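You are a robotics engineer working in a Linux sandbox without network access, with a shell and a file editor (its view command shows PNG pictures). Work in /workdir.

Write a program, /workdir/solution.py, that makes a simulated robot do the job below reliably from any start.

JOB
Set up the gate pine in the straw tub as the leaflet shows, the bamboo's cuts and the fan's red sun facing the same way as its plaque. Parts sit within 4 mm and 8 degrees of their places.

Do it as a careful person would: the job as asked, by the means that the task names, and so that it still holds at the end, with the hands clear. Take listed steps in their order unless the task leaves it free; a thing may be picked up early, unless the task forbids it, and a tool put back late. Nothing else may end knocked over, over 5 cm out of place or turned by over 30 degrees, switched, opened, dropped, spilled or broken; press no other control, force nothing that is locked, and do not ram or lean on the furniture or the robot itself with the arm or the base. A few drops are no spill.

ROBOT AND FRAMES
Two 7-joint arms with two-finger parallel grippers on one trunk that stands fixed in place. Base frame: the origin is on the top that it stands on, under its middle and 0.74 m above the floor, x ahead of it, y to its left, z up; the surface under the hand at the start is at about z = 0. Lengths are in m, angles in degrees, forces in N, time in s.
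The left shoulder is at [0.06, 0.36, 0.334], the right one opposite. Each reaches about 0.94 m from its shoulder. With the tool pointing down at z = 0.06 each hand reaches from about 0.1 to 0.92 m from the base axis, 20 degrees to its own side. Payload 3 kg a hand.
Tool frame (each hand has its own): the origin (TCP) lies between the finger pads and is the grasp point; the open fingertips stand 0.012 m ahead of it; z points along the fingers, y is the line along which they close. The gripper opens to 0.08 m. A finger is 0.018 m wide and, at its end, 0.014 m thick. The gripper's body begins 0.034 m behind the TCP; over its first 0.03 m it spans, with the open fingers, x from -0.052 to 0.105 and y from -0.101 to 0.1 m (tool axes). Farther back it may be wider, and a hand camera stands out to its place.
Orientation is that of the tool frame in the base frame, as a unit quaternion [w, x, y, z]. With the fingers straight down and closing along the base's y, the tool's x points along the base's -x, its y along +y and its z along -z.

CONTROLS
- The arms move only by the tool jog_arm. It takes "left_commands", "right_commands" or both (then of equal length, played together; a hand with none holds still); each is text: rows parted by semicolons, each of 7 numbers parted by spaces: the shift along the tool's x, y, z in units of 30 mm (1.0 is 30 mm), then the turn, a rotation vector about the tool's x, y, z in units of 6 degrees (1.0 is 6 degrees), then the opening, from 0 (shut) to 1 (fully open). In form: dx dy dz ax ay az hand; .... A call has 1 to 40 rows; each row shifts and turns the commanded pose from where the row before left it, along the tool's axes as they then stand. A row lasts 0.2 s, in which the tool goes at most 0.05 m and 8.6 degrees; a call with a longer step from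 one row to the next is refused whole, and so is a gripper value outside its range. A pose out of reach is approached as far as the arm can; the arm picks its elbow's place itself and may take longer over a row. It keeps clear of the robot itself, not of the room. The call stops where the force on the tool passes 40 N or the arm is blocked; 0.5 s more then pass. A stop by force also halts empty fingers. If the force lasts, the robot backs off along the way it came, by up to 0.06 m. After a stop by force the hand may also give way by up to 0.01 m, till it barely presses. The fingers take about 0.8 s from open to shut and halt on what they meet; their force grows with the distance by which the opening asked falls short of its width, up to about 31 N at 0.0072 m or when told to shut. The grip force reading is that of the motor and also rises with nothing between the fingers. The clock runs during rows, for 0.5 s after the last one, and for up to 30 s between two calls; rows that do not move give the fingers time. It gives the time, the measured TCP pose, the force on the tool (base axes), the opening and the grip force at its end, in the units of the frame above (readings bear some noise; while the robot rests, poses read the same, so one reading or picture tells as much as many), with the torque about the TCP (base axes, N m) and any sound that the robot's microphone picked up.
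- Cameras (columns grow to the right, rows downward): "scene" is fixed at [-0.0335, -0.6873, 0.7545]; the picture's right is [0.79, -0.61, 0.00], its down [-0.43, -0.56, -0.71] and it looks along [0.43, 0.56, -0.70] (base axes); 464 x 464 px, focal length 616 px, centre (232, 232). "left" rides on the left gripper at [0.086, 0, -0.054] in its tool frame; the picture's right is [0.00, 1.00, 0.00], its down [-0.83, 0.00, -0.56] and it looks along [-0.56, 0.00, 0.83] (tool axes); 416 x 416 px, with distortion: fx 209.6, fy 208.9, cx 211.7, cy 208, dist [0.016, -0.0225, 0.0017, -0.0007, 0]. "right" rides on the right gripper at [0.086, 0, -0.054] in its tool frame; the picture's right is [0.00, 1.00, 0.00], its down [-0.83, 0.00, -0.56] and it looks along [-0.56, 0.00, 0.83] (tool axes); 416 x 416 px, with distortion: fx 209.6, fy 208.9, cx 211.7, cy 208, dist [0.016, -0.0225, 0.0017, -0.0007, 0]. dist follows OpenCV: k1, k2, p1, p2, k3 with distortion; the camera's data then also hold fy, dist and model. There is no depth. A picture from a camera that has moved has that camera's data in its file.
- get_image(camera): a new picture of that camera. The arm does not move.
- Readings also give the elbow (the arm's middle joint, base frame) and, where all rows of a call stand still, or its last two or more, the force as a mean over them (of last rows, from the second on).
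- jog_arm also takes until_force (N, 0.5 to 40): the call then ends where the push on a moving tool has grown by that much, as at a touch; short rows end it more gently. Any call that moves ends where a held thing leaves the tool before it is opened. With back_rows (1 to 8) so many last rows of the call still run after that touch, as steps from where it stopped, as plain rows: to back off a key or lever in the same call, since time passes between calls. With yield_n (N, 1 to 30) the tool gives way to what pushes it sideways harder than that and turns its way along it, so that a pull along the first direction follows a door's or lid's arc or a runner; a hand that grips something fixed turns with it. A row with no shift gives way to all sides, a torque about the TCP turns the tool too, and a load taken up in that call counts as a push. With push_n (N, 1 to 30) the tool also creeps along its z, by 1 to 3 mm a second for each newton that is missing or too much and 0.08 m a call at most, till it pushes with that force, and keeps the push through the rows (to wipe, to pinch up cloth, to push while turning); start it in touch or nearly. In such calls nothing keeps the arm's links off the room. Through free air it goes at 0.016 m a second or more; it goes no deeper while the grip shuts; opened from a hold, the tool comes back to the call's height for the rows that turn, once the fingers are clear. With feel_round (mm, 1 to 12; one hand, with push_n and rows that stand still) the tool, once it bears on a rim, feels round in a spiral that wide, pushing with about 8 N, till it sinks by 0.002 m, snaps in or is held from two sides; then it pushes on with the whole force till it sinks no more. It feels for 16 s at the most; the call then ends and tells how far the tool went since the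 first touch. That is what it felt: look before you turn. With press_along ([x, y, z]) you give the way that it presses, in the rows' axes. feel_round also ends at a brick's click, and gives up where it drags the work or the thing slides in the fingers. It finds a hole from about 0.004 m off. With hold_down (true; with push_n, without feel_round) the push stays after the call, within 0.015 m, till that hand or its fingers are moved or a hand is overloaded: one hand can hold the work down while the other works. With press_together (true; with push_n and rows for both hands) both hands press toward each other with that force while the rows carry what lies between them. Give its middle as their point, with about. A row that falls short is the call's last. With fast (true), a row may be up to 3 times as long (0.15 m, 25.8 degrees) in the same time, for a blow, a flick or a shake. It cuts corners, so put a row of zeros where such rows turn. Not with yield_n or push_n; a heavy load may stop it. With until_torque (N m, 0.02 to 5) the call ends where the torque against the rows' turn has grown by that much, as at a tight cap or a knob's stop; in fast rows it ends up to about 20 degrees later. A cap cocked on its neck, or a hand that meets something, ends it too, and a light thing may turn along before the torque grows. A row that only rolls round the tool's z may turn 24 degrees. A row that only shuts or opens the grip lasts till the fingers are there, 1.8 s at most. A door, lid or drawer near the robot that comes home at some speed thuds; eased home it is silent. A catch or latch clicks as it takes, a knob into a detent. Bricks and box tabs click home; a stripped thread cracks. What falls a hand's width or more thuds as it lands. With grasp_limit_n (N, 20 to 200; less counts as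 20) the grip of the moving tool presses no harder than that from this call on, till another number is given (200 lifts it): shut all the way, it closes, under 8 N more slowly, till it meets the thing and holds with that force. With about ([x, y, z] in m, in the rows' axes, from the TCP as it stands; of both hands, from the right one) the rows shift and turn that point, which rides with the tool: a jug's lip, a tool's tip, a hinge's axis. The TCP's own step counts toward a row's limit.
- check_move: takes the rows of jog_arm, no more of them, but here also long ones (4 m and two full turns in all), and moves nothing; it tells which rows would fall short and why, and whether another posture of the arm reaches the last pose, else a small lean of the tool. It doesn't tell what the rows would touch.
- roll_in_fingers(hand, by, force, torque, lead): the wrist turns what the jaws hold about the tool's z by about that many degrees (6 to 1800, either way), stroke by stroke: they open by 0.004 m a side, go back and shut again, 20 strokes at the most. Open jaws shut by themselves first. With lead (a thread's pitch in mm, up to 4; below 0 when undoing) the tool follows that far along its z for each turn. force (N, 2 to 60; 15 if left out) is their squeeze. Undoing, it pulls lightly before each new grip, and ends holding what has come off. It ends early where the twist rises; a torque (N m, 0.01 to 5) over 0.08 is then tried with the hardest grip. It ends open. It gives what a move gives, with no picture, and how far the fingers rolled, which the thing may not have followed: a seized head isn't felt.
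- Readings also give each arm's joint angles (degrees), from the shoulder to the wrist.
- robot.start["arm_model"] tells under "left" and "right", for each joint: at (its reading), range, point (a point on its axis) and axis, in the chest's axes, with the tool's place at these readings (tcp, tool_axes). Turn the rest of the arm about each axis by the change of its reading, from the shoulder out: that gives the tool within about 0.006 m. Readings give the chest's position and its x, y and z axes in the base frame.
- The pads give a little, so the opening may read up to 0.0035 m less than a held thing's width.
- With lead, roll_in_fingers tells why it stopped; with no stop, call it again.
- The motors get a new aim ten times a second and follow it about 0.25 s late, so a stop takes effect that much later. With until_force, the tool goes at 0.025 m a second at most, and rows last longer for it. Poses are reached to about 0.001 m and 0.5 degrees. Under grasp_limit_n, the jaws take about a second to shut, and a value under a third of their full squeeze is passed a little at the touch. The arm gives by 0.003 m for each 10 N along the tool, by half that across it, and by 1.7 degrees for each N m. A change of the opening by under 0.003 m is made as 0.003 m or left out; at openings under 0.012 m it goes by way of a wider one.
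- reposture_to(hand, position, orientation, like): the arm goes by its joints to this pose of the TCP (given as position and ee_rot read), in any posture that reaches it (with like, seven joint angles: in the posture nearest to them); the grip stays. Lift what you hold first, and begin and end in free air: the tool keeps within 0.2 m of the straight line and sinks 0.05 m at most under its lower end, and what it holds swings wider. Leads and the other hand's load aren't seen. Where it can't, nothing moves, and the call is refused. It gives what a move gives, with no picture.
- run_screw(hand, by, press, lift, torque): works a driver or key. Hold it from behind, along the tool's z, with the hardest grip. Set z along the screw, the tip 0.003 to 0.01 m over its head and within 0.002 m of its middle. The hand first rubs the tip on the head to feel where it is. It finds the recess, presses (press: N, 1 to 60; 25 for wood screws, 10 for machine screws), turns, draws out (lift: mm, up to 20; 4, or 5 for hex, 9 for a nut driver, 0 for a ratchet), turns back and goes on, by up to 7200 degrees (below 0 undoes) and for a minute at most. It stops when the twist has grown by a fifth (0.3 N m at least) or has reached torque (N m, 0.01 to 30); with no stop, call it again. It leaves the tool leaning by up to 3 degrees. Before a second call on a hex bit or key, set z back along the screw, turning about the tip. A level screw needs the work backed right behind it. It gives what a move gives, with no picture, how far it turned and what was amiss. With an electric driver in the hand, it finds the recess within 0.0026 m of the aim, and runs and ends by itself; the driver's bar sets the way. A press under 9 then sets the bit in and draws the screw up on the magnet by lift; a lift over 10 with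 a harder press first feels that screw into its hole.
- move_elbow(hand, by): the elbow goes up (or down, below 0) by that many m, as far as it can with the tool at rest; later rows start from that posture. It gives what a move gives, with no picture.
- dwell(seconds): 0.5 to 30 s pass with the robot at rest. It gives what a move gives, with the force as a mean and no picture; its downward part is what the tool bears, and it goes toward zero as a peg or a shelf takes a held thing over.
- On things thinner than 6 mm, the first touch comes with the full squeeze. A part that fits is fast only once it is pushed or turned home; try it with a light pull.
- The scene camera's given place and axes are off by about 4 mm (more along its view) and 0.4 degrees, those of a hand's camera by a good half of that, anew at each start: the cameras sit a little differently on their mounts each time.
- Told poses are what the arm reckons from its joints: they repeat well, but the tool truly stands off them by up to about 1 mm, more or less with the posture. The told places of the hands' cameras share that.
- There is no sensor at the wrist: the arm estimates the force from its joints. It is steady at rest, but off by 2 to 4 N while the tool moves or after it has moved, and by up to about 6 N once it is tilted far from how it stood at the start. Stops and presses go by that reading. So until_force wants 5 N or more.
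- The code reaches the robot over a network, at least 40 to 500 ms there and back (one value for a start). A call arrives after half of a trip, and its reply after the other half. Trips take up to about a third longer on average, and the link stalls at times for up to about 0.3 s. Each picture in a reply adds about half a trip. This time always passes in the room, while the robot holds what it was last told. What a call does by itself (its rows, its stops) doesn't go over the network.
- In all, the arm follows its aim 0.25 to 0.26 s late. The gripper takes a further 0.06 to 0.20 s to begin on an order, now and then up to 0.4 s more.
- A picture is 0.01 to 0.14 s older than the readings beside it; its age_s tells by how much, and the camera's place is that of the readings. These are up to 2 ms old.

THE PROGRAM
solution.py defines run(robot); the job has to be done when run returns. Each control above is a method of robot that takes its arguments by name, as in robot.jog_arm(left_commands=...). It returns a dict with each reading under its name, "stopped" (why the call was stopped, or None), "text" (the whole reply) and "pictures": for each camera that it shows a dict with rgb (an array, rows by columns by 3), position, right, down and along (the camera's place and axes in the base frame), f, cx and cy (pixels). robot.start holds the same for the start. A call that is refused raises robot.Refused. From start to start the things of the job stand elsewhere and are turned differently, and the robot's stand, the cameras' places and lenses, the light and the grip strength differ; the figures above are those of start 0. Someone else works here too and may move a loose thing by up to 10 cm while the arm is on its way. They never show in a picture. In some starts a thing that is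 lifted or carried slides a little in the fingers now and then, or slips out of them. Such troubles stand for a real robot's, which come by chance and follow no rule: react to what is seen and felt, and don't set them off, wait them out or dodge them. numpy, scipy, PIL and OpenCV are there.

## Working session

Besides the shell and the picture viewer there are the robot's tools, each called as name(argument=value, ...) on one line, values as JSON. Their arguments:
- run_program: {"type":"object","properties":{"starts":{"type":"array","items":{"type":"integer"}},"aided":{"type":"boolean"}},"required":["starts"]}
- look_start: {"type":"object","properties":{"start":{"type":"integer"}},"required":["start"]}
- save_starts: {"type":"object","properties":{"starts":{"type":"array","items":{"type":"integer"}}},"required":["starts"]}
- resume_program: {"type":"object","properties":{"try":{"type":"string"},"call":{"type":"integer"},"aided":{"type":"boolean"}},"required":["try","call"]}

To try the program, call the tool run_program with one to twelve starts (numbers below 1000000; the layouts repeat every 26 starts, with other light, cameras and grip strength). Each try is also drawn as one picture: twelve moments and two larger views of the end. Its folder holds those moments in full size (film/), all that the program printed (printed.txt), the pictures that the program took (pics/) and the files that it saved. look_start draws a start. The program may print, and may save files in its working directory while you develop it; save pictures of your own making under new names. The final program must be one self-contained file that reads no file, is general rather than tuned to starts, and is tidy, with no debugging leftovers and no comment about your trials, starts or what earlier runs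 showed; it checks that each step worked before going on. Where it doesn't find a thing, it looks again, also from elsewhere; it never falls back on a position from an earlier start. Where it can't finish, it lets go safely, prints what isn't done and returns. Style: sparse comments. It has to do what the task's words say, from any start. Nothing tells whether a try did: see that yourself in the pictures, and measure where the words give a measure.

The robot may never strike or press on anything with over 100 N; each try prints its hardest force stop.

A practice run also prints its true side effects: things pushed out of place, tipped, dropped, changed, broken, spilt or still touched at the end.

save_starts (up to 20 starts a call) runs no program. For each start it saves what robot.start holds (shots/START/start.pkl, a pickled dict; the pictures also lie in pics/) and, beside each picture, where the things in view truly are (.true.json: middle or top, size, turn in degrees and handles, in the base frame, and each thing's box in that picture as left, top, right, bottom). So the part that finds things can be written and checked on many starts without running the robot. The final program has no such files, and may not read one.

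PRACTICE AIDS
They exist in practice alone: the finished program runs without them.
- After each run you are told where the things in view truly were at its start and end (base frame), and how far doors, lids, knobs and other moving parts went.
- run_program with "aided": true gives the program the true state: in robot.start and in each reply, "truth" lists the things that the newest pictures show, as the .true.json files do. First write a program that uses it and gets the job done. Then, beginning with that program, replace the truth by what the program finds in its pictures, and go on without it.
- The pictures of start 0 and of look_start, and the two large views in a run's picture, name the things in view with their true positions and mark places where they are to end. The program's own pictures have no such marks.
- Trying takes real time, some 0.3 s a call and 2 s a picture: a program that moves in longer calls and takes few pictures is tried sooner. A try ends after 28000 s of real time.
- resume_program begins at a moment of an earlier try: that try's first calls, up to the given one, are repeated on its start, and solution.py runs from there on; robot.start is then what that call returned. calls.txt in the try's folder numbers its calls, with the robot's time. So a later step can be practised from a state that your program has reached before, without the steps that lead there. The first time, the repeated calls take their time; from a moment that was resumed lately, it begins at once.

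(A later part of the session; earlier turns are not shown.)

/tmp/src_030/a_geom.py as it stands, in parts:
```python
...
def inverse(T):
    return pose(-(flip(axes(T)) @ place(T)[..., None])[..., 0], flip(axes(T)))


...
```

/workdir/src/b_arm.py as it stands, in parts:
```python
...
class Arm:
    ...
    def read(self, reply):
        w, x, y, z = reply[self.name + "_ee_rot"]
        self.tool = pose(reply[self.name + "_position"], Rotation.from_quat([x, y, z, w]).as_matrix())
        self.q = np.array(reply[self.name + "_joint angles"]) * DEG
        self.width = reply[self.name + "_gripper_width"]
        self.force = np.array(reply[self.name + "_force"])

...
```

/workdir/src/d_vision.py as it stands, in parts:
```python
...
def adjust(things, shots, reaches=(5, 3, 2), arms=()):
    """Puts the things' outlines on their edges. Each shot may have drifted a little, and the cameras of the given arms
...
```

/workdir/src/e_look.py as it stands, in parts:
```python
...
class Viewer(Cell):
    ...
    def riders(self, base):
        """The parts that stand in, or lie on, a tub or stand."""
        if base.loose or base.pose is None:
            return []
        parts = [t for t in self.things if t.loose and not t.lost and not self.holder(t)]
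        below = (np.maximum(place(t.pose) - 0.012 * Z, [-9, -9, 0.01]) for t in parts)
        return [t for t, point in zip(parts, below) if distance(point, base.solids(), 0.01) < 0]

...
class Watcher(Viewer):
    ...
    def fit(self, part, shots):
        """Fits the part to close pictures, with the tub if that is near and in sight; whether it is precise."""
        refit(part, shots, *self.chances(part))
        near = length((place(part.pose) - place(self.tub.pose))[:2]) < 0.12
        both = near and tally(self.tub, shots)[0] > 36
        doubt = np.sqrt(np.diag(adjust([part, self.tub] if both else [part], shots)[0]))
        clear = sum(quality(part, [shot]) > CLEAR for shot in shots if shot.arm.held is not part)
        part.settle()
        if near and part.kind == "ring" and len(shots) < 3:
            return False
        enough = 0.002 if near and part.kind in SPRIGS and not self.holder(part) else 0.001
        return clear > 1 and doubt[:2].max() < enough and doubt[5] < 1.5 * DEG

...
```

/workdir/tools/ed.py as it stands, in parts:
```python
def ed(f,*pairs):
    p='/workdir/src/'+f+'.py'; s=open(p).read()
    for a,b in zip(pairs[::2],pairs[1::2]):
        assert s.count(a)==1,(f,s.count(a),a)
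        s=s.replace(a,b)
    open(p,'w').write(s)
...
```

```bash
cd /workdir && cat src/g_job.py src/c_things.py; cat tools/off.py tools/mk.sh tools/g.sh
```

```text
# ---------------------------------------------------------------- the job

class Job(Planner):
    short, pushed, shoved, alarm = 0.0023, 0 * Z, (), False

    def take(self, part, way, track):
        """Closes in along the track and grips."""
        arm = way.arm
        self.glide(arm, track, step=0.005, until_force=12)
        self.set_fingers(arm, 0)
        narrowest = min(way.width, 2 * SPRIGS[part.kind][2]) if part.kind in SPRIGS else way.width
        if not max(0.88 * narrowest - 0.005, EMPTY + PADS) < arm.width + PADS < 1.12 * way.width + 0.005:
            arm.failed.append(arm.q)
            self.set_fingers(arm, way.width + GAPE)
            self.jog(arm, track[-2::-1])
            raise Trouble(f"the {part.kind} was not between the fingers")
        arm.held, arm.grip, arm.span = part, inverse(part.pose) @ arm.tool, arm.width + PADS

    def release(self, arm, gape, track):
        """Opens the fingers and leaves along the track, taken from where the hand stands."""
        arm.held = None
        self.set_fingers(arm, arm.span + gape)
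        self.glide(arm, arm.tool @ inverse(track[0]) @ track[1:], step=0.005)

    def fetch(self, part):
        way = self.plan_fetch(part)
        if price_of(way) + self.passes > DEAR and self.make_room(part, way is None):
            return
        if way is None:
            raise Trouble(f"no grip for the {part.kind}")
        arm, self.passes = way.arm, min(self.passes, 2)
        self.rest(self.other(arm))
        self.set_fingers(arm, way.width + GAPE)
        self.approach(way, part)
        self.take(part, way, way.track[:4])
        self.glide(arm, way.track[4:], step=0.008)

    def make_room(self, part, stuck):
        """Pushes the part, or the tub or a stand (once each), out of a tight spot; whether that was done.
        A part that leans may roll off when it falls, so it is pushed only if there is no grip for it."""
        lying = part.kind == "ring" or abs(part.pose[2, 2]) < (0.9 if stuck else 0.3)
        balls = balls_of(part.solids() + self.tub.solids())
        bases = map(self.the, ("tub", "sprig stand", "pole stand"))
        near = [t for t in bases if gap(np.eye(4), balls, t.solids()) < 0.045]
        movable = [t for t in near if t not in self.shoved] + ([part] if lying and self.shoved.count(part) < 4 else [])
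        thing, way = self.plan_room(part, movable)
        if way:
            shortfall = self.push(way, thing, 0.003, 25 if thing is self.tub else 12)
            self.shoved = [*self.shoved, thing]
            self.shift(thing, shifted(thing.pose, (place(way.track[3]) - place(way.track[1]) - shortfall) * [1, 1, 0]))
        return way is not None

    def push(self, way, witness, step, force):
        """Gives by how much the push fell short."""
        arm = way.arm
        self.rest(self.other(arm))
        self.set_fingers(arm, 0)
        self.approach(way, witness)
        self.glide(arm, way.track[:2], step=0.005, until_force=10)
        self.jog(arm, way.track[2:3], step=step, until_force=force)
        shortfall = place(way.track[2]) - place(arm.tool)
        self.glide(arm, shifted(way.track[3:], -shortfall), step=0.005)
        return shortfall

    def approach(self, way, part):
        """Goes to the start of the way and makes sure that the part is still there and the way still clear."""
        self.travel(way.arm, way.start)
        with way.arm.trying(way.start):
            for thing in self.confirm(way.arm, part).news:
                if hand_gap(along_track(way.track), np.array(way.width + GAPE), thing.solids()).min() < 0:
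                    raise Trouble(f"the {thing.kind} has got in the way")

    def hand_over(self, giver, posture, way):
        """Passes the part on, unless it turns out to sit otherwise in the hand than was planned for."""
        part, taker = giver.held, way.arm
        self.travel(giver, posture)
        if self.gauge(giver) > 0.006:
            return
        track = back(part.pose @ way.grip, np.array([APPROACH, 0.02, 0]))
        self.set_fingers(taker, way.width + GAPE)
        start = self.nearest_posture(taker, track[:1], margin=0.012, like=way.start)[0]
        if start is None:
            taker.failed.append(way.start)
            raise Trouble(f"the {taker.name} arm does not reach the {part.kind}")
        self.travel(taker, start)
        self.alarm = not self.alarm and self.slippage(giver) > 0.004  # after an alarm, the gauging counts
        if self.alarm:
            return
        self.take(part, way, track)
        self.passes += 1
        self.release(giver, GAPE, back(giver.tool, np.array([0, APPROACH])))

    def lower(self, arm, hover, goal):
        """Takes the held part down, feeling for the hole if it meets the rim; whether it got there."""
        part = arm.held
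        self.jog(arm, [hover, shifted(goal, -0.002 * Z)], step=0.005, until_force=8)
        if part.depth and arm.tool[2, 3] > goal[2, 3] + 0.012:
            self.play(arm, np.zeros((2, 6)), push_n=6, feel_round=4, press_along=(-arm.tool[2, :3]).tolist())
            self.jog(arm, [shifted(arm.tool, (goal - arm.tool)[2, 3] * Z)], step=0.005, until_force=8)
        if arm.tool[2, 3] > goal[2, 3] + 0.012:
            return False
        expected = part.pose
        if self.slippage(arm) > 0.015:
            with suppress(Blocked):
                self.gauge(arm)
        return departure(part, part.pose, expected) < 0.015

    def insert(self, way):
        """Brings the held part over its place, gauges it there and lowers it; lets go only if it is in."""
        arm, part = way.arm, way.arm.held
        self.travel(arm, way.start)
        arm.reserved = [s for q in arm.follow(arm.q, along_track(way.track))[0][1::3] for s in arm.solids(q)]
        change = self.gauge(arm)
        way = self.plan_descent(arm)
        if way is None or not self.within_a_jog(arm, way.track):
            if change < 0.004:
                raise Trouble(f"the {arm.name} arm has no way down with the {part.kind}")
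            return
        self.glide(arm, way.track[1:2], step=0.005, until_force=10)
        self.confirm(self.other(arm), self.tub)
        if not self.lower(arm, way.track[1], way.track[4]):
            self.glide(arm, way.track[1::-1], step=0.008)
            raise Trouble(f"the {part.kind} did not go in")
        part.pose = self.seat(part)
        self.release(arm, LOOSE, way.track[4:])

    def within_a_jog(self, arm, track):
        """Whether the track starts near the hand, and the arm can follow it from its posture and clear of all else."""
        off = inverse(arm.tool) @ track[0]
        if length(place(off)) > 0.012 or length(to_vector(axes(off))) > 7 * DEG:
            return False
        path, keeps_up = arm.follow(arm.q, along_track([arm.tool, *track], 0.01), slack=0.5 * DEG)
        return keeps_up and arm.link_room(path, self.obstacles(arm)).min() > 0.005

    def put_down(self, arm):
        way = self.plan_put_down(arm)
        if way:
            self.travel(arm, way.start)
        goal = way.track[1] if way else shifted(arm.tool, -arm.tool[2, 3] * Z)
        self.jog(arm, [shifted(goal, -0.004 * Z)], step=0.005, until_force=7)
        self.release(arm, GAPE, way.track[1:] if way else back(arm.tool, np.array([0, RETREAT])))

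    def carry_on(self, arm):
        """One step with the held part: into its place, into the other hand, or back onto the table."""
        other = self.other(arm)
        self.rest(other)
        self.snap(other)
        self.search([self.tub])
        plan = self.snugly(self.plan_onward, arm, 9)
        if isinstance(plan, Relay):
            with arm.trying(plan.posture):
                self.hand_over(arm, plan.posture, plan.way)
        elif plan:
            try:
                with arm.trying(plan.start):
                    self.insert(plan)
            finally:
                arm.reserved = []
        else:
            self.put_down(arm)

    def nudge(self, ring):
        """Pushes the ring towards its place, allowing for how far the last push went."""
        overshoot = (place(ring.pose) - place(self.seat(ring))) @ self.pushed
        self.short, self.pushed = np.clip(self.short + 0.7 * overshoot, -0.001, 0.005), 0 * Z
        way = self.plan_nudge(ring, self.short)
        if way is None:
            raise Trouble("no way to push the ring")
        self.push(way, self.tub, 0.001, 10)
        self.pushed = unit(place(way.track[2]) - place(way.track[1]))

    def misfit(self, part):
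        """How far the part is off its place, as a share of what will do. A part in its hole has next to no play."""
        T = inverse(self.seat(part)) @ part.pose
        aside, high = (0.004, 0.007) if part.kind == "ring" else (0.009, 0.022)
        mouth = apply(T, part.depth * Z[None])[0]
        return max(length(mouth[:2]) / aside, abs(T[2, 3]) / high, angle_between(T[:3, 2], Z) / (11 * DEG),
                   0 if part.round else abs(heading(T)) / (8 * DEG))

    def install(self, part, enough):
        """Works on the part until it is seen in its place; whether it is."""
        troubles, misfit, self.passes = [], np.inf, 0
        for _ in range(36):
            try:
                if self.holder(part):
                    self.carry_on(self.holder(part))
                    continue
                self.locate(part)
                misfit = self.misfit(part)
                if misfit < enough:
                    break
                enough = min(enough + 0.04 * (misfit < 1), 0.85)
                if part.kind == "ring" and misfit < 3 and part.pose[2, 2] > 0.98:
                    self.nudge(part)
                else:
                    self.fetch(part)
                misfit = np.inf
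            except Trouble as trouble:
                print(trouble)
                troubles.append(str(trouble))
                if troubles.count(str(trouble)) > 6 or part.pose is None or self.tub.pose is None:
                    break
                if isinstance(trouble, Bump) or troubles.count(str(trouble)) == 3:
                    self.resurvey()
        return misfit < 1 and not part.lost and not self.holder(part)

    def easiest(self, *plans):
        """Of several sequences of two parts with their holes, the one that leaves the hands most room."""
        prices = []
        for (first, first.hole), (second, second.hole) in plans:
            if first.lost or second.lost:
                return plans[0]
            price, stood = price_of(self.plan_fetch(first)), first.pose
            first.pose = self.seat(first)
            prices.append(min(price, 30) + min(price_of(self.plan_fetch(second)), 30))
            first.pose = stood
        return plans[int(np.argmin(prices))]

    def steps(self):
        """The parts with their holes, in the order of the leaflet."""
        def own(*kinds):
            return [(self.the(kind), kind) for kind in kinds]

        yield from own("tall pole")
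        yield from self.easiest(own("medium pole", "short pole"), own("short pole", "medium pole"))
        yield from own("ring")
        pines, holes = [t for t in self.things if t.kind == "pine"], ("left pine", "right pine")
        yield from self.easiest(list(zip(pines, holes)), list(zip(pines, holes[::-1])))
        yield from own("fan", "cabbage", "berry")

    def work(self):
        """Gives the holes whose parts have been seen in place."""
        done = []
        try:
            self.survey()
            for part, part.hole in self.steps():
                if not self.install(part, 0.42 if part.kind == "ring" else 0.55):
                    return done
                done.append(part.hole)
            return [t.hole for t in self.things if t.loose and self.install(t, 0.8)]
        except Trouble as trouble:
            print(trouble)
            return done

    def withdraw(self):
        for arm in sorted(self.arms, key=lambda arm: arm.held is not None) * 2:
            with suppress(Trouble):
                if arm.held:
                    self.put_down(arm)
                self.rest(arm)


def run(robot):
    job = Job(robot)
    done = job.work()
    job.withdraw()
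    left = [hole for hole in HOLES if hole not in done]
    print("Not done: " + ", ".join(left) if left else "The gate pine is set up.")
# ---------------------------------------------------------------- the things

KINDS = ("tub", "leaflet", "corner", "sprig stand", "pole stand", "pot", "twine",
         "tall pole", "medium pole", "short pole", "ring", "pine", "pine", "berry", "cabbage", "fan")
TUB_TOP = 0.075
POLE_RADIUS, BORE_RADIUS, STEM_RADIUS = 0.014, 0.0103, 0.005
RING_RADIUS, ROPE_RADIUS = 0.045, 0.006
BIG_HOLE, SMALL_HOLE = 0.0148, 0.0058
HOLE_DEPTH = 0.045
POLES = {"tall pole": 0.235, "medium pole": 0.2, "short pole": 0.165}
# Stem length, whole length, radius of the head.
SPRIGS = {"pine": (0.083, 0.155, 0.019), "berry": (0.075, 0.122, 0.018), "cabbage": (0.065, 0.096, 0.022)}
FAN_STEM, FAN_LENGTH, BLADE = 0.082, 0.125, 0.005
# In the tub's frame, with the plaque towards -y.
HOLES = {"tall pole": np.array([0, 0.022, TUB_TOP]),
         "medium pole": np.array([-0.017, -0.011, TUB_TOP]),
         "short pole": np.array([0.017, -0.011, TUB_TOP])}
HOLES.update({name: rot(2, a * DEG) @ [0.07, 0, TUB_TOP] for name, a in
              (("left pine", 160), ("right pine", 20), ("fan", -35), ("cabbage", -90), ("berry", -145))})
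HOLES["ring"] = np.array([0, 0, TUB_TOP + ROPE_RADIUS])
POLE_STAND_HOLES = np.array([[0.055, 0, 0.008], [0, 0, 0.008], [-0.055, 0, 0.008]])
SPRIG_STAND_HOLES = np.array([[0.07, 0.04, 0.006], [0, 0.04, 0.006], [-0.07, 0.04, 0.006],
                              [0.035, -0.04, 0.006], [-0.035, -0.04, 0.006]])
LEAFLET_FACE = pose((0, -0.0965, 0), rot(0, 60 * DEG))

TABLE = box((-0.1, 1), (-1, 1), (-0.2, 0))
WALLS = [box((0, 0.7), (-2, 0.7), (0, 2)), box((-2, 0), (0, 0.7), (0, 2))]
POST = [column(0.052, 0, 0.08), box((-0.125, 0.076), (-0.034, 0.034), (0.065, 0.125)),
        rod((-0.012, 0, 0.11), (-0.19, 0, 1.0), 0.026), box((-0.25, -0.03), (-0.07, 0.07), (0.9, 1.15))]
UNSEEN = [box((0.12, 0.8), (-0.65, 0.7), (0, 0.27))] + moved(pose((0.7, 0.62, 0)), WALLS)


def solids_of(kind):
    if kind in POLES:
        return [column(POLE_RADIUS, 0, POLES[kind], "bamboo")]
    if kind in SPRIGS:
        stem, whole, radius = SPRIGS[kind]
        return [column(STEM_RADIUS, 0, stem + 0.002), column(radius, stem - 0.001, whole, "pill")]
    if kind == "ring":
        rope = circle(RING_RADIUS + 0.0005, n=16)
        return [rod(a, b, ROPE_RADIUS + 0.0005) for a, b in zip(rope, np.roll(rope, 1, 0))]
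    return {"fan": [column(STEM_RADIUS, 0, FAN_STEM + 0.005),
                    box((-0.016, 0.016), (-0.002, 0.002), (FAN_STEM + 0.005, FAN_LENGTH)),
                    box((-0.03, 0.03), (-0.002, 0.002), (FAN_STEM + 0.018, FAN_LENGTH - 0.003))],
            "tub": [column(0.092, 0, TUB_TOP)],
            "pole stand": [box((-0.095, 0.095), (-0.045, 0.045), (0, 0.04))],
            "sprig stand": [box((-0.1, 0.1), (-0.065, 0.065), (0, 0.042))],
            "leaflet": [box((-0.213, 0.213), (0, 0.31), (-0.12, 0.004), LEAFLET_FACE)],
            "corner": WALLS,
            "pot": [column(0.082, 0, 0.143)],
            "twine": [column(0.045, 0, 0.076)]}[kind]


class Thing:
    """Something on the table; its pose is None until it is found."""

    def __init__(self, kind, where=None):
        self.kind, self.pose = kind, where
        self.shape = solids_of(kind)
        self.marks = marks_of(kind)
        self.colour, self.token = token_of(kind)
        self.loose = kind in POLES or kind in SPRIGS or kind in ("ring", "fan")
        self.hole, self.lost = None, where is None
        self.round = kind in SPRIGS or kind == "ring"
        self.freedom = np.array([1, 1, 1, 1, 1, not self.round] if self.loose else [1, 1, 0, 0, 0, 1], float)
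        self.stem = SPRIGS[kind][0] if kind in SPRIGS else FAN_STEM if kind == "fan" else np.inf
        self.depth = 0 if kind == "ring" else HOLE_DEPTH

    def solids(self):
        return [] if self.pose is None else moved(self.pose, self.shape)

    def bottom(self):
        balls = balls_of(self.solids())
        return (balls[:, 2] - balls[:, 3]).min()

    def settle(self, within=0.0):
        """Sets it on the table if it is taken to be below the top, or no more than so far above."""
        if self.bottom() < within:
            self.pose = shifted(self.pose, -self.bottom() * Z)


# exec it: offline replay helpers for runs logged by dev.py
exec(open('/workdir/tools/lib.py').read())
for _f in('e_cell','e_look','f_grasp','g_job'): exec(compile(open(f'/workdir/src/{_f}.py').read(),_f,'exec'))
class Off:
    def __init__(s,run):
        s.dir=glob.glob(f'/workdir/runs/*{run}')[-1]; s.d=load(s.dir+'/data.pkl'); s.start=s.d['start']; s.log=s.d['log']; s.job=Job(s)
        for a in s.job.arms: a.gain=grey_gain(next(e for e in s.log if e['arm']==a.name)['pic']['rgb'])
    def state(s,k,things=True,eye=True):
        e=s.log[k]; j=s.job
        for a in j.arms:
            a.q,a.tool,a.width=e['q'][a.name],e['tool'][a.name],e['width'][a.name]
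            if eye: a.eye=e['eye'][a.name]
            if things: a.held=None
        if things:
            for t,x in zip(j.things,e['things']):
                t.pose,t.lost=x[1],x[2]; t.hole=x[4] if len(x)>4 else None
                for a in j.arms:
                    if a.name in x[3]: a.held,a.grip,a.span=t,inverse(t.pose)@a.tool,a.width+PADS
            if not j.tub.lost: j.unseen=[]
        return j
    def shot(s,k):
        e=s.log[k]; j=s.state(k,False,False); a=j.left if e['arm']=='left' else j.right
        sh=Shot(e['pic'],a,j.body+j.left.solids()+j.right.solids(),j.things); sh.k=k; sh.e=e; sh.news=[]; return sh
def true_of(kind,truth): return [true_pose(x)[1] for x in truth if NAMES.get(x['name'])==kind]
#!/bin/bash
# mk.sh        -> solution.py with dev logging;  mk.sh final -> clean;  mk.sh FILE -> dev plus FILE
cd /workdir; cat src/a_geom.py src/b_arm.py src/c_things.py src/d_vision.py src/e_cell.py src/e_look.py src/f_grasp.py src/g_job.py > solution.py
[ "$1" = final ] || cat tools/truth.py tools/dev.py $1 >> solution.py
python3 -c "import ast;ast.parse(open('/workdir/solution.py').read())"
#!/bin/bash
# g.sh RUNPREFIX: the notable lines of each try
for d in /workdir/runs/$1*; do echo "--- $(basename $d) $(grep '^## END' $d/spy.txt | cut -c8-)"; grep "^##" $d/spy.txt | cut -c4- | uniq -c | sed 's/^ *1 //' | awk '/^=====/{h=$0;next} /!!!/&&!/^poles|^find (pot|twine|ring|.* pole)/||/PRINT|LOST|MOVED|put_down|FEEL|NOJOG|SHOVE|SNUG/||/^gauge/&&$2>8||/^misfit/&&$(NF-4)>0.55&&0{if(h){print h;h=""};print}' | cut -c1-${2:-150}; done
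```

```bash
cd /workdir && cp -r src /tmp/src_032 && python3 - <<'E'
exec(open('/workdir/tools/ed.py').read())
ed('e_look','''        doubt = np.sqrt(np.diag(adjust([part, self.tub] if both else [part], shots)[0]))
''','''        riders = [(t, inverse(self.tub.pose) @ t.pose) for t in self.riders(self.tub) if t is not part]
        doubt = np.sqrt(np.diag(adjust([part, self.tub] if both else [part], shots)[0]))
        for rider, on_tub in riders:
            rider.pose = self.tub.pose @ on_tub
''')
between_ed
E
cat tools/ed.py; grep "^##" runs/032_start254/spy.txt | awk '/===== cabbage/{f=1} f' | cut -c1-170 | head -80
```

```text
def ed(f,*pairs):
    p='/workdir/src/'+f+'.py'; s=open(p).read()
    for a,b in zip(pairs[::2],pairs[1::2]):
        assert s.count(a)==1,(f,s.count(a),a)
        s=s.replace(a,b)
    open(p,'w').write(s)
def between_ed(f,a,b,new):
    p='/workdir/src/'+f+'.py'; s=open(p).read(); i=s.index(a); k=s.index(b,i+1)
    open(p,'w').write(s[:i]+new+s[k:])
## ===== cabbage cabbage t=1345
## fit cabbage [133, 134] ok q [0.87, 0.74] sd [0.52, 0.52, 0.44] 0.0 e[0.8, 1.1, 0.9] t0.1 y0.0 tub 
## plan_pick cabbage cabbage right price 9.1 at [-0.0, 2.0, 80.0] lean 90 w44 cpu 14
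## plan_place right price 5.4 at [-1.0, -2.0, 80.0] lean 90 w39 
## insert
## PRINT no clear way for the right arm
## plan_place right price 13.9 at [-1.0, -2.0, 80.0] lean 90 w39 
## plan_handover ('left price 0.0 at [0.0, -2.0, 81.0] lean 67 w44', np.float64(11.0)) cpu 4
## plan_place right price 13.1 at [-1.0, -2.0, 80.0] lean 90 w39 
## plan_handover ('left price 0.0 at [0.0, -2.0, 81.0] lean 67 w44', np.float64(10.9)) cpu 5
## hand_over
## fit cabbage [139, 140, 138] ok q [0.8, 0.81, 0.55] sd [0.45, 0.5, 0.43] 0.0 e[-1.1, 0.5, 1.5] t1.2 y0.0 tub 
## gauge 4.6
## slippage 0.0 e[-1.1, 0.5, 1.5] t1.2 y0.0
## plan_place left price 6.5 at [0.0, -2.0, 81.0] lean 67 w42 
## plan_handover ('right price 0.0 at [-0.0, 2.0, 81.0] lean 67 w44', np.float64(13.1)) cpu 4
## insert
## PRINT no clear way for the left arm
## plan_place left price 11.9 at [0.0, -2.0, 81.0] lean 67 w42 
## plan_handover ('right price 0.0 at [-0.0, 2.0, 81.0] lean 67 w44', np.float64(13.1)) cpu 4
## plan_place left price 10.5 at [0.0, -2.0, 81.0] lean 67 w42 
## plan_handover ('right price 0.0 at [-0.0, 2.0, 81.0] lean 67 w44', np.float64(13.0)) cpu 4
## insert
## PRINT no clear way for the left arm
## plan_place left price 22.4 at [0.0, -2.0, 81.0] lean 67 w42 
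## plan_handover ('right price 0.0 at [-0.0, 2.0, 81.0] lean 67 w44', np.float64(13.1)) cpu 4
## plan_place left price 19.0 at [0.0, -2.0, 81.0] lean 67 w42 
## plan_handover ('right price 0.0 at [-0.0, 2.0, 81.0] lean 67 w44', np.float64(13.0)) cpu 5
## hand_over
## fit cabbage [147, 148, 146] ok q [0.85, 0.83, 0.83] sd [0.38, 0.44, 0.37] 0.0 e[-0.4, 1.5, 0.5] t-0.3 y0.0 tub 
## gauge 3.9
## slippage 0.0 e[-1.4, 1.4, 0.5] t-0.3 y0.0
## plan_place right price 5.3 at [1.0, -2.0, 81.0] lean 67 w42 
## insert
## PRINT no clear way for the right arm
## plan_place right price 13.2 at [1.0, -2.0, 81.0] lean 67 w42 
## plan_handover ('left price 0.0 at [0.0, -2.0, 81.0] lean 79 w44', np.float64(27.8)) cpu 4
## plan_place right price 11.5 at [1.0, -2.0, 81.0] lean 67 w42 
## plan_handover ('left price 0.0 at [-0.0, -2.0, 81.0] lean 79 w44', np.float64(24.6)) cpu 5
## insert
## PRINT no clear way for the right arm
## PRINT resurvey
## overview
## plan_place right price 23.5 at [1.0, -2.0, 81.0] lean 67 w42 
## plan_handover ('left price 0.0 at [0.0, -2.0, 81.0] lean 79 w44', np.float64(27.8)) cpu 4
## plan_place right price 20.2 at [1.0, -2.0, 81.0] lean 67 w42 
## plan_handover ('left price 0.0 at [-0.0, -2.0, 81.0] lean 79 w44', np.float64(24.6)) cpu 4
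## SNUG right 20.2
## insert
## PRINT no clear way for the right arm
## plan_place right price 30.5 at [1.0, -2.0, 81.0] lean 67 w42 
## plan_handover ('left price 0.0 at [0.0, -2.0, 81.0] lean 79 w44', np.float64(27.8)) cpu 4
## plan_place right price 28.4 at [1.0, -2.0, 81.0] lean 67 w42 
## plan_handover ('left price 0.0 at [-0.0, -2.0, 81.0] lean 79 w44', np.float64(24.6)) cpu 5
## SNUG right 24.6
## hand_over
## fit cabbage [160, 161, 159] ok q [0.83, 0.87, 0.82] sd [0.41, 0.49, 0.37] 0.0 e[-0.2, 0.1, -0.1] t0.2 y0.0 tub 
## gauge 4.4
## slippage 0.0 e[-0.2, 0.1, -0.2] t-0.8 y0.0
## plan_place left price 18.2 at [1.0, -2.0, 81.0] lean 79 w43 
## plan_handover ('right price 0.0 at [1.0, 2.0, 80.0] lean 90 w44', np.float64(26.5)) cpu 4
## plan_place left price 15.1 at [1.0, -2.0, 81.0] lean 79 w43 
## plan_handover ('right price 0.0 at [1.0, 2.0, 80.0] lean 101 w44', np.float64(19.5)) cpu 4
## SNUG left 15.1
## insert
## PRINT no clear way for the left arm
## PRINT resurvey
## overview
## plan_place left price 26.4 at [1.0, -2.0, 81.0] lean 79 w43 
## plan_handover ('right price 0.0 at [1.0, 2.0, 80.0] lean 90 w44', np.float64(26.5)) cpu 4
## plan_place left price 25.3 at [1.0, -2.0, 81.0] lean 79 w43 
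## plan_handover ('right price 0.0 at [1.0, 2.0, 80.0] lean 101 w44', np.float64(19.5)) cpu 5
## SNUG left 19.5
## hand_over
## fit cabbage [171, 172, 170] ok q [0.83, 0.84, 0.77] sd [0.36, 0.48, 0.36] 0.0 e[0.6, 1.1, -0.0] t-0.2 y0.0 tub 
## gauge 1.5
## slippage 0.0 e[0.6, 1.0, 0.1] t-0.2 y0.0
## plan_place None 
## plan_handover ('left price 0.0 at [-0.0, -2.0, 81.0] lean 67 w44', np.float64(35.9)) cpu 4
## plan_place right price 10.5 at [1.0, -2.0, 81.0] lean 101 w43 
```

```bash
cd /workdir && grep -n "^##" runs/032_start250/spy.txt | grep -B6 -A2 "out of reach" | cut -c1-200 | head -70; cat tools/dev.py
```

```text
503:## plan_pick pine right pine right price 60.1 at [-2.0, 1.0, 120.0] lean 72 w62 cpu 16
504:## SHOVE ('pine', 'right', np.float64(3.0), array([ 0.472, -0.184,  0.031]), array([0.006, 0.034, 0.   ]))
527:## fit pine [94, 95] ok q [0.74, 0.78] sd [0.81, 0.48, 0.49] 0.0 e[-0.3, 2.3, 0.6] t-1.0 y0.0 tub 
528:## plan_pick pine right pine right price 60.6 at [-2.0, 0.0, 120.0] lean 72 w62 cpu 16
529:## plan_pick pine right pine right price 60.0 at [-2.0, 0.0, 120.0] lean 72 w62 cpu 16
530:## SHOVE ('tub', 'right', np.float64(0.5), array([ 0.406, -0.008,  0.048]), array([-0.018, -0.03 ,  0.   ]))
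539:## PRINT the right arm did not get through: out of reach
547:## MOVED straw tub [0.347, -0.11, 0.038] -90.0 -> [0.335, -0.133, 0.038] -89.0 0
548:## MOVED tall bamboo pole [0.373, -0.111, 0.147] -90.0 -> [0.361, -0.133, 0.147] -90.0 0
--
837:## misfit cabbage 0.17 [-0.7 -2.6  0.1] 0.2
838:## ===== berry berry t=1543
851:## fit berry [144, 145] ok q [0.88, 0.85] sd [0.71, 0.49, 0.46] 0.0 e[-0.7, 1.4, 0.1] t0.1 y0.0 tub 
852:## plan_pick berry berry None cpu 16
853:## plan_pick berry berry right price 11.2 at [3.0, 1.0, 16.0] lean 105 w10 cpu 17
854:## SNUG berry 11.2
862:## PRINT the right arm did not get through: out of reach
878:## fit berry [146, 147] ok q [0.88, 0.85] sd [0.69, 0.48, 0.46] 0.0 e[-0.6, 1.3, 0.1] t0.1 y0.0 tub 
879:## plan_pick berry berry None cpu 16
880:## plan_pick berry berry right price 11.6 at [3.0, 1.0, 17.0] lean 90 w10 cpu 18
881:## SNUG berry 11.6
888:## PRINT the right arm did not get through: out of reach
903:## fit berry [148, 149] ok q [0.88, 0.87] sd [0.68, 0.48, 0.46] 0.0 e[-0.8, 1.5, 0.0] t0.1 y0.0 tub 
904:## plan_pick berry berry None cpu 16
905:## plan_pick berry berry right price 12.7 at [3.0, 1.0, 17.0] lean 90 w10 cpu 17
906:## SNUG berry 12.7
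913:## PRINT the right arm did not get through: out of reach
914:## PRINT resurvey
915:## overview
949:## fit berry [157, 158] ok q [0.88, 0.85] sd [0.7, 0.49, 0.46] 0.0 e[-1.0, 1.6, 0.0] t0.0 y0.0 tub 
950:## plan_pick berry berry None cpu 17
951:## plan_pick berry berry right price 13.8 at [3.0, 1.0, 17.0] lean 90 w10 cpu 19
952:## SNUG berry 13.8
961:## PRINT the right arm did not get through: out of reach
977:## fit berry [159, 160] ok q [0.88, 0.85] sd [0.69, 0.48, 0.46] 0.0 e[-0.9, 1.6, 0.0] t0.0 y0.0 tub 
978:## plan_pick berry berry None cpu 16


# ================================================================ dev only
import pickle, time
LOG=[]; _print=print
class Spy:
    def __init__(s,r): s.r=r; s.start=r.start; s.Refused=r.Refused; s.f=open('spy.txt','w'); s.n=0; s.now=None; s.truth=merge_truth([],r.start.get('truth')); s.t=0
    def __getattr__(s,name):
        def call(**k):
            short={a:(v if not isinstance(v,str) or len(v)<60 else '%d rows'%(v.count(';')+1)) for a,v in k.items() if a not in('position','orientation')}
            if 'like' in short: short['like']=np.round(short['like']).astype(int).tolist()
            try: r=getattr(s.r,name)(**k)
            except s.Refused as e: s.f.write(f'- {name} {short} REFUSED {e}\n'); raise
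            s.n+=1; h=k.get('hand') or ('left' if 'left_commands' in k else 'right')
            if name=='get_image':
                s.pic=r['pictures'][k['camera']]; s.now=r.get('truth'); more='shot %d'%len(LOG)
                for t in s.now or []:
                    o=[x for x in s.truth if x['name']==t['name']]
                    if o and t['name'] in NAMES and NAMES[t['name']]!=STATE['part'] and min(length(np.array(x['centre'])-t['centre']) for x in o)>.004 and (t['name']!='pine sprig' or len(o)>1):
                        s.f.write(f"## MOVED {t['name']} {o[0]['centre']} {o[0]['yaw']} -> {t['centre']} {t['yaw']} {t['tilt']}\n")
                s.truth=merge_truth(s.truth,s.now)
            else:
                s.t=r['time_s']; more=f"t={r['time_s']} p={r[h+'_position']} q={np.round(r[h+'_joint angles']).astype(int).tolist()} w={r[h+'_gripper_width']} F={r[h+'_force']} {r.get('sound') or ''} {(r['stopped'] or '')[:110]}"
                more+=' '.join(str(v)[:120] for a,v in r.items() if 'out of reach' in a or 'sound' in a or 'heard' in a)
            s.f.write(f'{s.n} {name} {short} {more}\n'+('## FEEL '+str(r['stopped'])[28:90]+'\n' if 'feel_round' in k else '')); s.f.flush(); return r
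        return call
SPY=[]; STATE={'part':None,'tag':[]}
def log(*a): SPY[0].f.write('## '+' '.join(map(str,a))+'\n'); SPY[0].f.flush()
def print(*a): _print(*[str(x)[:100] for x in a]); log('PRINT',*a)
def err(t,truth=None):
    e=err_vs(t,truth or SPY[0].now or []) if t.pose is not None else None
    return '?' if e is None else f"e{e[0].round(1).tolist()} t{e[1]:.1f} y{e[2]:.1f}"+(' !!!' if length(e[0])>5 or abs(e[1])>4 or abs(e[2])>4 and t.pose[2,2]>.9 else '')
def wrap_method(name,after=None,before=None):
    f=getattr(Job,name)
    def g(self,*a,**k):
        if before: before(self,*a,**k)
        STATE['tag'].append(name); t=time.process_time()
        try: r=f(self,*a,**k)
        finally: STATE['tag'].pop()
        STATE['cpu']=time.process_time()-t
        if after: after(self,r,*a,**k)
        return r
    setattr(Job,name,g)
def _pre_snap(c,arm): STATE['things']=[(t.kind,t.pose,t.lost,[a.name for a in c.arms if a.held is t],t.hole) for t in c.things]
def _snap(c,shot,arm):
    shot.k=len(LOG); pic=dict(SPY[0].pic); pic['rgb']=cv2.imencode('.png',pic['rgb'])[1]
    LOG.append(dict(tag='/'.join(STATE['tag']),part=STATE['part'],arm=arm.name,pic=pic,truth=list(SPY[0].truth),now=SPY[0].now,tool={a.name:a.tool for a in c.arms},q={a.name:a.q for a in c.arms},width={a.name:a.width for a in c.arms},eye={a.name:a.eye for a in c.arms},things=STATE['things']))
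    for t in shot.news: log('NEWS',t.kind,err(t))
wrap_method('snap',_snap,_pre_snap)
_adjust=adjust
def adjust(*a,**k):
    STATE['doubt']=r=_adjust(*a,**k); return r
def _fit(c,r,part,shots):
    d=np.sqrt(np.diag(STATE['doubt'][0]))
    log('fit',part.kind,[s.k for s in shots],'ok' if r else 'NO','q',[round(float(quality(part,[s])),2) for s in shots],'sd',(d[:3]*1000).round(2).tolist(),round(d[5]/DEG,1),err(part),'tub',err(c.tub) if len(STATE['doubt'])>1 else '')
wrap_method('fit',_fit)
wrap_method('find',lambda c,r,t,shots: log('find',t.kind,'LOST' if t.lost else 'q%.2f'%quality(t,shots),place(t.pose).round(3) if t.kind=='corner' and not t.lost else err(t,SPY[0].truth)))
wrap_method('sort_poles',lambda c,r,shots: log('poles',[err(c.the(k),SPY[0].truth) for k in POLES]))
wrap_method('calibrate',lambda c,r: log('calibrated',err(c.tub),[(place(a.eye)*1000).round(1).tolist() for a in c.arms]))
def _way(w): return w and f"{w.arm.name} price {w.price:.1f} at {np.round(place(w.grip)*1000).tolist()} lean {np.arccos(np.clip(-w.grip[2,2],-1,1))/DEG:.0f} w{w.width*1000:.0f}"
wrap_method('plan_pick',lambda c,r,p: log('plan_pick',p.kind,p.hole,_way(r),'cpu %.0f'%STATE['cpu']))
wrap_method('plan_place',lambda c,r,a,*t: log('plan_place',_way(r),'again' if t else ''))
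wrap_method('plan_handover',lambda c,r,a: log('plan_handover',r and (_way(r.way),round(r.price,1)),'cpu %.0f'%STATE['cpu']))
wrap_method('plan_nudge',lambda c,r,p,sh: log('plan_nudge','short %.1f'%(sh*1000),r and (r.arm.name,round(r.price,1)),((place(p.pose)-place(c.seat(p)))*1000).round(1)))
wrap_method('plan_room',lambda c,r,p,t: log('SHOVE',r[0] and (r[0].kind,r[1].arm.name,round(r[1].price,1),place(r[1].track[1]).round(3),(place(r[1].track[3])-place(r[1].track[1])).round(3))))
wrap_method('snugly',lambda c,r,f,p,d: c.leeway<1 and log('SNUG',getattr(p,'kind',None) or p.name,round(r.price,1)))
wrap_method('gauge',lambda c,r,a: log('gauge %.1f'%(r*1000)))
wrap_method('slippage',lambda c,r,a: log('slippage %.1f'%(r*1000),err(a.held)))
wrap_method('misfit',lambda c,r,p: r<5 and log('misfit',p.kind,'%.2f'%r,(place(inverse(c.seat(p))@p.pose)*1000).round(1),round(heading(inverse(c.seat(p))@p.pose)/DEG,1)))
def _install(c,p,*a): STATE['part']=p.kind; log('=====',p.kind,p.hole,'t=%.0f'%SPY[0].t)
wrap_method('install',None,_install)
wrap_method('within_a_jog',lambda c,r,a,t: r or log('NOJOG'))
for _n in('locate','confirm','insert','hand_over','nudge','put_down','fetch','overview','survey','carry_on'): wrap_method(_n,None,(lambda n:lambda c,*a:n in('insert','hand_over','nudge','put_down','overview') and log(n))(_n))
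_run=run
def run(robot):
    SPY[:]=[Spy(robot)]; t=time.time()
    try: _run(SPY[0])
    finally:
        log('END real %.0f cpu %.0f pics %d'%(time.time()-t,time.process_time(),len(LOG))); pickle.dump(dict(log=LOG,start=robot.start),open('data.pkl','wb'))
wrap_method('resurvey',None,lambda c: log('PRINT resurvey'))
```

```bash
cd /workdir && sed -n '530,546p;852,866p;880,890p;975,1010p' runs/032_start250/spy.txt | cut -c1-330
```

```text
## SHOVE ('tub', 'right', np.float64(0.5), array([ 0.406, -0.008,  0.048]), array([-0.018, -0.03 ,  0.   ]))
417 jog_arm {'right_commands': '2 rows'} t=943.7 p=[0.4777, -0.02, 0.1004] q=[11, 31, 30, 115, -19, 57, -101] w=0.0 F=[-0.4, 2.0, 2.4]  
418 reposture_to {'hand': 'right', 'like': [9, -15, 6, 124, 9, 69, 6]} t=947.1 p=[0.5231, -0.2144, 0.4113] q=[8, -15, 7, 124, 10, 69, 5] w=0.0 F=[-1.0, 0.7, -0.1]  
419 reposture_to {'hand': 'right', 'like': [24, 31, 31, 109, -29, 74, -29]} t=949.2 p=[0.413, 0.0371, 0.1307] q=[25, 31, 30, 109, -29, 74, -29] w=0.0 F=[1.8, 0.6, 1.2]  
420 jog_arm {'right_commands': '2 rows'} t=950.2 p=[0.4114, 0.0228, 0.105] q=[24, 32, 30, 112, -30, 70, -29] w=0.0 F=[1.3, 1.9, 2.3]  
421 get_image {'camera': 'right'} shot 96
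422 jog_arm {'right_commands': '15 rows', 'until_force': 10} t=954.1 p=[0.4061, -0.0074, 0.0489] q=[24, 35, 27, 117, -34, 63, -26] w=0.0 F=[-0.3, 2.2, 1.7]  
423 jog_arm {'right_commands': '14 rows', 'until_force': 25} t=957.5 p=[0.3882, -0.0394, 0.0486] q=[22, 31, 27, 125, -34, 58, -25] w=0.0 F=[5.3, 12.5, -1.4]  
424 jog_arm {'right_commands': '15 rows'} t=961.1 p=[0.3936, -0.0085, 0.1037] q=[22, 28, 30, 120, -29, 67, -29] w=0.0 F=[0.2, 1.0, 0.0]  
## PRINT the right arm did not get through: out of reach
425 jog_arm {'right_commands': '5 rows'} t=962.8 p=[0.3942, 0.054, 0.1348] q=[27, 32, 31, 108, -27, 76, -28] w=0.0 F=[0.9, 0.2, 0.5]  
426 reposture_to {'hand': 'right', 'like': [14, -12, 16, 116, -14, 88, -14]} t=965.0 p=[0.4769, -0.1801, 0.4266] q=[10, -12, 18, 117, -13, 87, -14] w=0.0 F=[0.7, 2.7, 0.7]  
427 reposture_to {'hand': 'right', 'like': [0, -55, 0, 125, 0, 100, 0]} t=967.1 p=[0.304, -0.3603, 0.6036] q=[0, -55, 0, 125, 0, 100, 0] w=0.0 F=[-1.5, 0.6, -0.6]  
428 jog_arm {'right_commands': '2 rows'} t=968.8 p=[0.304, -0.3602, 0.6036] q=[0, -55, 0, 125, 0, 100, 0] w=0.0797 F=[-1.6, 0.7, -0.7]  
429 reposture_to {'hand': 'right', 'like': [9, -15, 6, 124, 9, 69, 6]} t=971.0 p=[0.522, -0.2124, 0.411] q=[8, -15, 6, 124, 10, 69, 5] w=0.0797 F=[-2.5, 0.0, 0.7]  
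430 reposture_to {'hand': 'right', 'like': [17, 25, 12, 123, 19, 39, 11]} t=973.0 p=[0.5286, -0.0661, 0.0968] q=[16, 25, 13, 123, 18, 38, 12] w=0.0797 F=[-1.2, 0.3, 0.3]  
431 jog_arm {'right_commands': '0.2580 -0.0407 0.1815 -0.0400 0.0052 -0.0105 1.0000'} t=973.9 p=[0.5202, -0.067, 0.094] q=[15, 25, 14, 125, 19, 37, 11] w=0.0797 F=[-0.6, 1.4, -0.1]  
## plan_pick berry berry None cpu 16
## plan_pick berry berry right price 11.2 at [3.0, 1.0, 16.0] lean 105 w10 cpu 17
## SNUG berry 11.2
678 jog_arm {'right_commands': '2 rows'} t=1594.0 p=[0.2645, -0.483, 0.0942] q=[30, 32, -64, 147, 35, 84, 96] w=0.0237 F=[-4.8, 1.5, 0.3]  
679 jog_arm {'right_commands': '-0.0985 -0.2483 -0.1916 0.0019 -0.0086 0.0030 0.3000'} t=1594.8 p=[0.2646, -0.483, 0.1037] q=[32, 30, -67, 148, 34, 84, 97] w=0.0237 F=[-4.5, 1.1, -1.0]  
680 reposture_to {'hand': 'right', 'like': [50, 35, -77, 142, -52, 32, 95]} t=1598.8 p=[0.4462, -0.6748, 0.1817] q=[51, 35, -77, 142, -51, 31, 94] w=0.0237 F=[-1.1, 2.7, 0.2]  
681 reposture_to {'hand': 'right', 'like': [69, 39, -87, 136, -137, -21, 92]} t=1601.5 p=[0.4754, -0.4791, 0.1754] q=[70, 40, -89, 137, -132, -22, 88] w=0.0237 F=[0.1, 0.3, -0.4]  
682 reposture_to {'hand': 'right', 'like': [56, 25, -69, 150, -151, -22, 108]} t=1602.8 p=[0.3246, -0.4288, 0.091] q=[59, 27, -73, 151, -144, -22, 100] w=0.0237 F=[-0.1, 0.8, 0.7]  
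683 reposture_to {'hand': 'right', 'like': [68, 26, -55, 155, -149, -28, 101]} t=1604.0 p=[0.2352, -0.316, 0.0708] q=[69, 27, -57, 156, -147, -28, 99] w=0.0237 F=[-0.4, 0.3, 0.4]  
684 jog_arm {'right_commands': '4 rows'} t=1605.4 p=[0.2358, -0.3534, 0.0524] q=[57, 29, -54, 157, -143, -24, 85] w=0.0237 F=[-1.0, 1.5, -0.2]  row 4 (row 4: the arm would meet the robot's body; short by 0.008 m and 0.0 degrees)
## PRINT the right arm did not get through: out of reach
685 jog_arm {'right_commands': '3 rows'} t=1606.7 p=[0.2365, -0.3172, 0.071] q=[70, 28, -59, 156, -144, -30, 94] w=0.0237 F=[-1.6, -1.4, -1.2]  
686 reposture_to {'hand': 'right', 'like': [59, 27, -73, 151, -144, -22, 100]} t=1608.7 p=[0.3248, -0.4291, 0.0915] q=[60, 28, -75, 152, -140, -23, 96] w=0.0237 F=[-1.4, 1.1, -0.4]  
687 reposture_to {'hand': 'right', 'like': [70, 40, -89, 137, -132, -22, 88]} t=1610.7 p=[0.4746, -0.4796, 0.1753] q=[70, 41, -90, 138, -128, -22, 84] w=0.0237 F=[-0.3, 2.1, 0.4]  
688 reposture_to {'hand': 'right', 'like': [35, -7, -44, 131, -66, 39, 44]} t=1613.0 p=[0.6158, -0.5101, 0.346] q=[35, -7, -44, 131, -66, 39, 44] w=0.0237 F=[-0.4, 0.7, -2.6]  
## plan_pick berry berry right price 11.6 at [3.0, 1.0, 17.0] lean 90 w10 cpu 18
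## SNUG berry 11.6
700 jog_arm {'right_commands': '2 rows'} t=1661.4 p=[0.2608, -0.4866, 0.0926] q=[28, 32, -63, 147, 34, 83, 95] w=0.0246 F=[-4.1, 1.4, 0.6]  
701 jog_arm {'right_commands': '-0.1041 -0.2466 -0.2060 0.0081 0.0103 0.0034 0.3000'} t=1662.3 p=[0.2607, -0.4866, 0.1023] q=[30, 30, -66, 148, 33, 84, 96] w=0.0246 F=[-3.9, 0.4, -1.7]  
702 reposture_to {'hand': 'right', 'like': [11, 24, -61, 152, -45, 30, 12]} t=1665.6 p=[0.2283, -0.7146, 0.084] q=[11, 24, -61, 152, -44, 30, 12] w=0.0246 F=[-1.8, 1.5, 0.9]  
703 reposture_to {'hand': 'right', 'like': [-9, 17, -55, 156, -122, -23, -72]} t=1668.3 p=[0.2484, -0.5605, 0.0792] q=[-9, 17, -55, 156, -123, -22, -71] w=0.0246 F=[-1.6, -0.6, -0.2]  
704 reposture_to {'hand': 'right', 'like': [10, 18, -28, 154, -155, -29, -102]} t=1669.9 p=[0.2437, -0.3743, 0.0786] q=[12, 18, -30, 154, -155, -29, -103] w=0.0246 F=[-1.2, -0.9, -1.1]  
705 jog_arm {'right_commands': '3 rows'} t=1670.9 p=[0.2419, -0.3737, 0.0707] q=[10, 20, -28, 154, -153, -28, -105] w=0.0246 F=[-1.7, 1.0, 0.8]  row 2 (row 2: the arm would meet the robot's body; short by 0.01 m and 0.0 degrees)
## PRINT the right arm did not get through: out of reach
706 jog_arm {'right_commands': '0.1334 0.2222 -0.2135 -0.0011 0.0060 -0.0256 0.3000'} t=1671.8 p=[0.2516, -0.3741, 0.0752] q=[12, 20, -29, 153, -154, -29, -104] w=0.0246 F=[-3.7, -0.1, -0.4]  
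707 reposture_to {'hand': 'right', 'like': [-9, 17, -55, 156, -123, -22, -71]} t=1673.5 p=[0.248, -0.5611, 0.0796] q=[-10, 17, -53, 155, -125, -22, -69] w=0.0246 F=[-1.1, 1.6, -1.3]  
780 jog_arm {'right_commands': '0.0897 0.2391 0.2004 -0.0205 -0.0362 -0.0071 1.0000'} t=1856.5 p=[0.2599, -0.4865, 0.0921] q=[28, 32, -63, 147, 34, 83, 96] w=0.0797 F=[-5.1, 0.6, -0.4]  
781 get_image {'camera': 'right'} shot 160
## fit berry [159, 160] ok q [0.88, 0.85] sd [0.69, 0.48, 0.46] 0.0 e[-0.9, 1.6, 0.0] t0.0 y0.0 tub 
## plan_pick berry berry None cpu 16
## plan_pick berry berry right price 15.3 at [3.0, 1.0, 16.0] lean 105 w10 cpu 18
## SNUG berry 15.3
## SHOVE ('berry', 'right', np.float64(0.8), array([ 0.166, -0.474,  0.025]), array([0.054, 0.045, 0.   ]))
782 jog_arm {'right_commands': '2 rows'} t=1888.4 p=[0.2602, -0.4863, 0.0922] q=[28, 32, -63, 147, 34, 82, 95] w=0.0 F=[-4.0, 0.6, -0.2]  
783 jog_arm {'right_commands': '-0.1057 -0.2484 -0.1974 -0.0082 0.0046 0.0062 0.0000'} t=1889.2 p=[0.2604, -0.4863, 0.1028] q=[30, 30, -66, 148, 32, 83, 97] w=0.0 F=[-3.7, 1.3, -1.5]  
784 reposture_to {'hand': 'right', 'like': [0, -23, -11, 141, 4, 79, -1]} t=1892.5 p=[0.4121, -0.4067, 0.3253] q=[0, -23, -11, 141, 4, 79, -1] w=0.0 F=[-2.6, 1.3, -0.2]  
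785 reposture_to {'hand': 'right', 'like': [31, 53, -66, 148, 43, 86, -28]} t=1895.5 p=[0.2004, -0.5155, 0.0619] q=[29, 50, -65, 148, 41, 84, -26] w=0.0 F=[-3.2, 1.1, -1.0]  
786 get_image {'camera': 'right'} shot 161
787 jog_arm {'right_commands': '14 rows', 'until_force': 10} t=1899.2 p=[0.1665, -0.4733, 0.0253] q=[30, 51, -57, 155, 49, 77, -28] w=0.0 F=[-4.5, -0.1, 0.4]  
788 jog_arm {'right_commands': '25 rows', 'until_force': 12} t=1904.8 p=[0.2228, -0.427, 0.0251] q=[37, 46, -55, 153, 52, 80, -19] w=0.0 F=[-6.5, -0.7, 2.9]  
789 jog_arm {'right_commands': '14 rows'} t=1908.2 p=[0.2538, -0.4697, 0.0616] q=[35, 45, -63, 147, 44, 86, -17] w=0.0 F=[-5.1, 2.3, -0.7]  
790 jog_arm {'right_commands': '3 rows'} t=1909.4 p=[0.2544, -0.4703, 0.0913] q=[40, 42, -69, 148, 41, 88, -15] w=0.0 F=[-4.6, 0.4, -1.3]  
791 reposture_to {'hand': 'right', 'like': [20, -7, -35, 137, 20, 94, -7]} t=1911.6 p=[0.3887, -0.3654, 0.2726] q=[24, -7, -38, 137, 20, 94, -7] w=0.0 F=[-4.4, 0.7, -1.9]  
792 reposture_to {'hand': 'right', 'like': [0, -55, 0, 125, 0, 100, 0]} t=1913.8 p=[0.3042, -0.3603, 0.6033] q=[0, -55, 0, 125, 0, 100, 0] w=0.0 F=[-1.6, 0.2, -0.8]  
793 jog_arm {'right_commands': '2 rows'} t=1915.4 p=[0.3042, -0.3603, 0.6033] q=[0, -55, 0, 125, 0, 100, 0] w=0.08 F=[-1.9, 0.8, -1.0]  
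794 reposture_to {'hand': 'right', 'like': [42, 9, -59, 157, 32, 61, -53]} t=1918.1 p=[0.3189, -0.3954, 0.0924] q=[38, 8, -56, 157, 31, 60, -53] w=0.08 F=[-2.8, 2.1, 0.2]  
795 jog_arm {'right_commands': '2 rows'} t=1919.1 p=[0.3185, -0.3939, 0.0726] q=[36, 15, -52, 155, 38, 60, -58] w=0.08 F=[-2.7, 0.8, 0.7]  
796 get_image {'camera': 'right'} shot 162
## NEWS berry e[-0.4, 0.6, 0.1] t-0.5 y0.0
797 jog_arm {'right_commands': '2 rows'} t=1920.7 p=[0.319, -0.3942, 0.0927] q=[38, 8, -56, 156, 31, 61, -52] w=0.08 F=[-3.5, -0.4, -1.5]  
798 reposture_to {'hand': 'right', 'like': [0, -55, 0, 125, 0, 100, 0]} t=1923.3 p=[0.3041, -0.3609, 0.6043] q=[0, -55, 0, 125, 0, 100, 0] w=0.08 F=[-1.2, -0.4, -0.7]  
799 reposture_to {'hand': 'right', 'like': [-9, 2, 7, 154, -1, 69, -145]} t=1927.5 p=[0.3014, -0.3703, 0.1221] q=[-6, 2, 4, 154, -2, 69, -145] w=0.08 F=[-1.3, 2.0, 0.5]  
800 jog_arm {'right_commands': '3 rows'} t=1928.7 p=[0.3016, -0.3427, 0.1092] q=[-4, 4, 6, 154, 2, 67, -143] w=0.08 F=[-1.9, -0.4, 0.8]  
801 get_image {'camera': 'right'} shot 163
## fit berry [162, 163] ok q [0.88, 0.75] sd [0.61, 0.49, 0.52] 0.0 e[0.4, 0.7, -0.1] t-0.2 y0.0 tub 
## plan_pick berry berry right price 7.1 at [1.0, 1.0, 100.0] lean 42 w36 cpu 10
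802 jog_arm {'right_commands': '2 rows'} t=1940.9 p=[0.3015, -0.3429, 0.1092] q=[-4, 4, 6, 154, 2, 67, -144] w=0.0499 F=[-1.3, 0.3, 1.3]  
803 jog_arm {'right_commands': '2 rows'} t=1941.9 p=[0.3017, -0.3608, 0.1178] q=[-5, 3, 5, 154, 0, 68, -144] w=0.0499 F=[-1.5, 2.5, 0.0]  
804 reposture_to {'hand': 'right', 'like': [0, -55, 0, 125, 0, 100, 0]} t=1946.2 p=[0.3046, -0.3613, 0.6049] q=[0, -55, 0, 125, 0, 100, 0] w=0.0499 F=[-1.2, 0.1, -1.7]  
805 reposture_to {'hand': 'right', 'like': [29, 4, -40, 143, 35, 102, -14]} t=1948.7 p=[0.3341, -0.2868, 0.2322] q=[23, 4, -34, 143, 35, 102, -14] w=0.0499 F=[-3.6, 1.5, 0.1]  
806 reposture_to {'hand': 'right', 'like': [58, 63, -80, 161, 71, 105, -28]} t=1951.0 p=[0.2394, -0.4177, 0.0795] q=[57, 59, -80, 162, 69, 102, -27] w=0.0499 F=[-4.3, 1.3, -1.1]  
807 get_image {'camera': 'right'} shot 164
```

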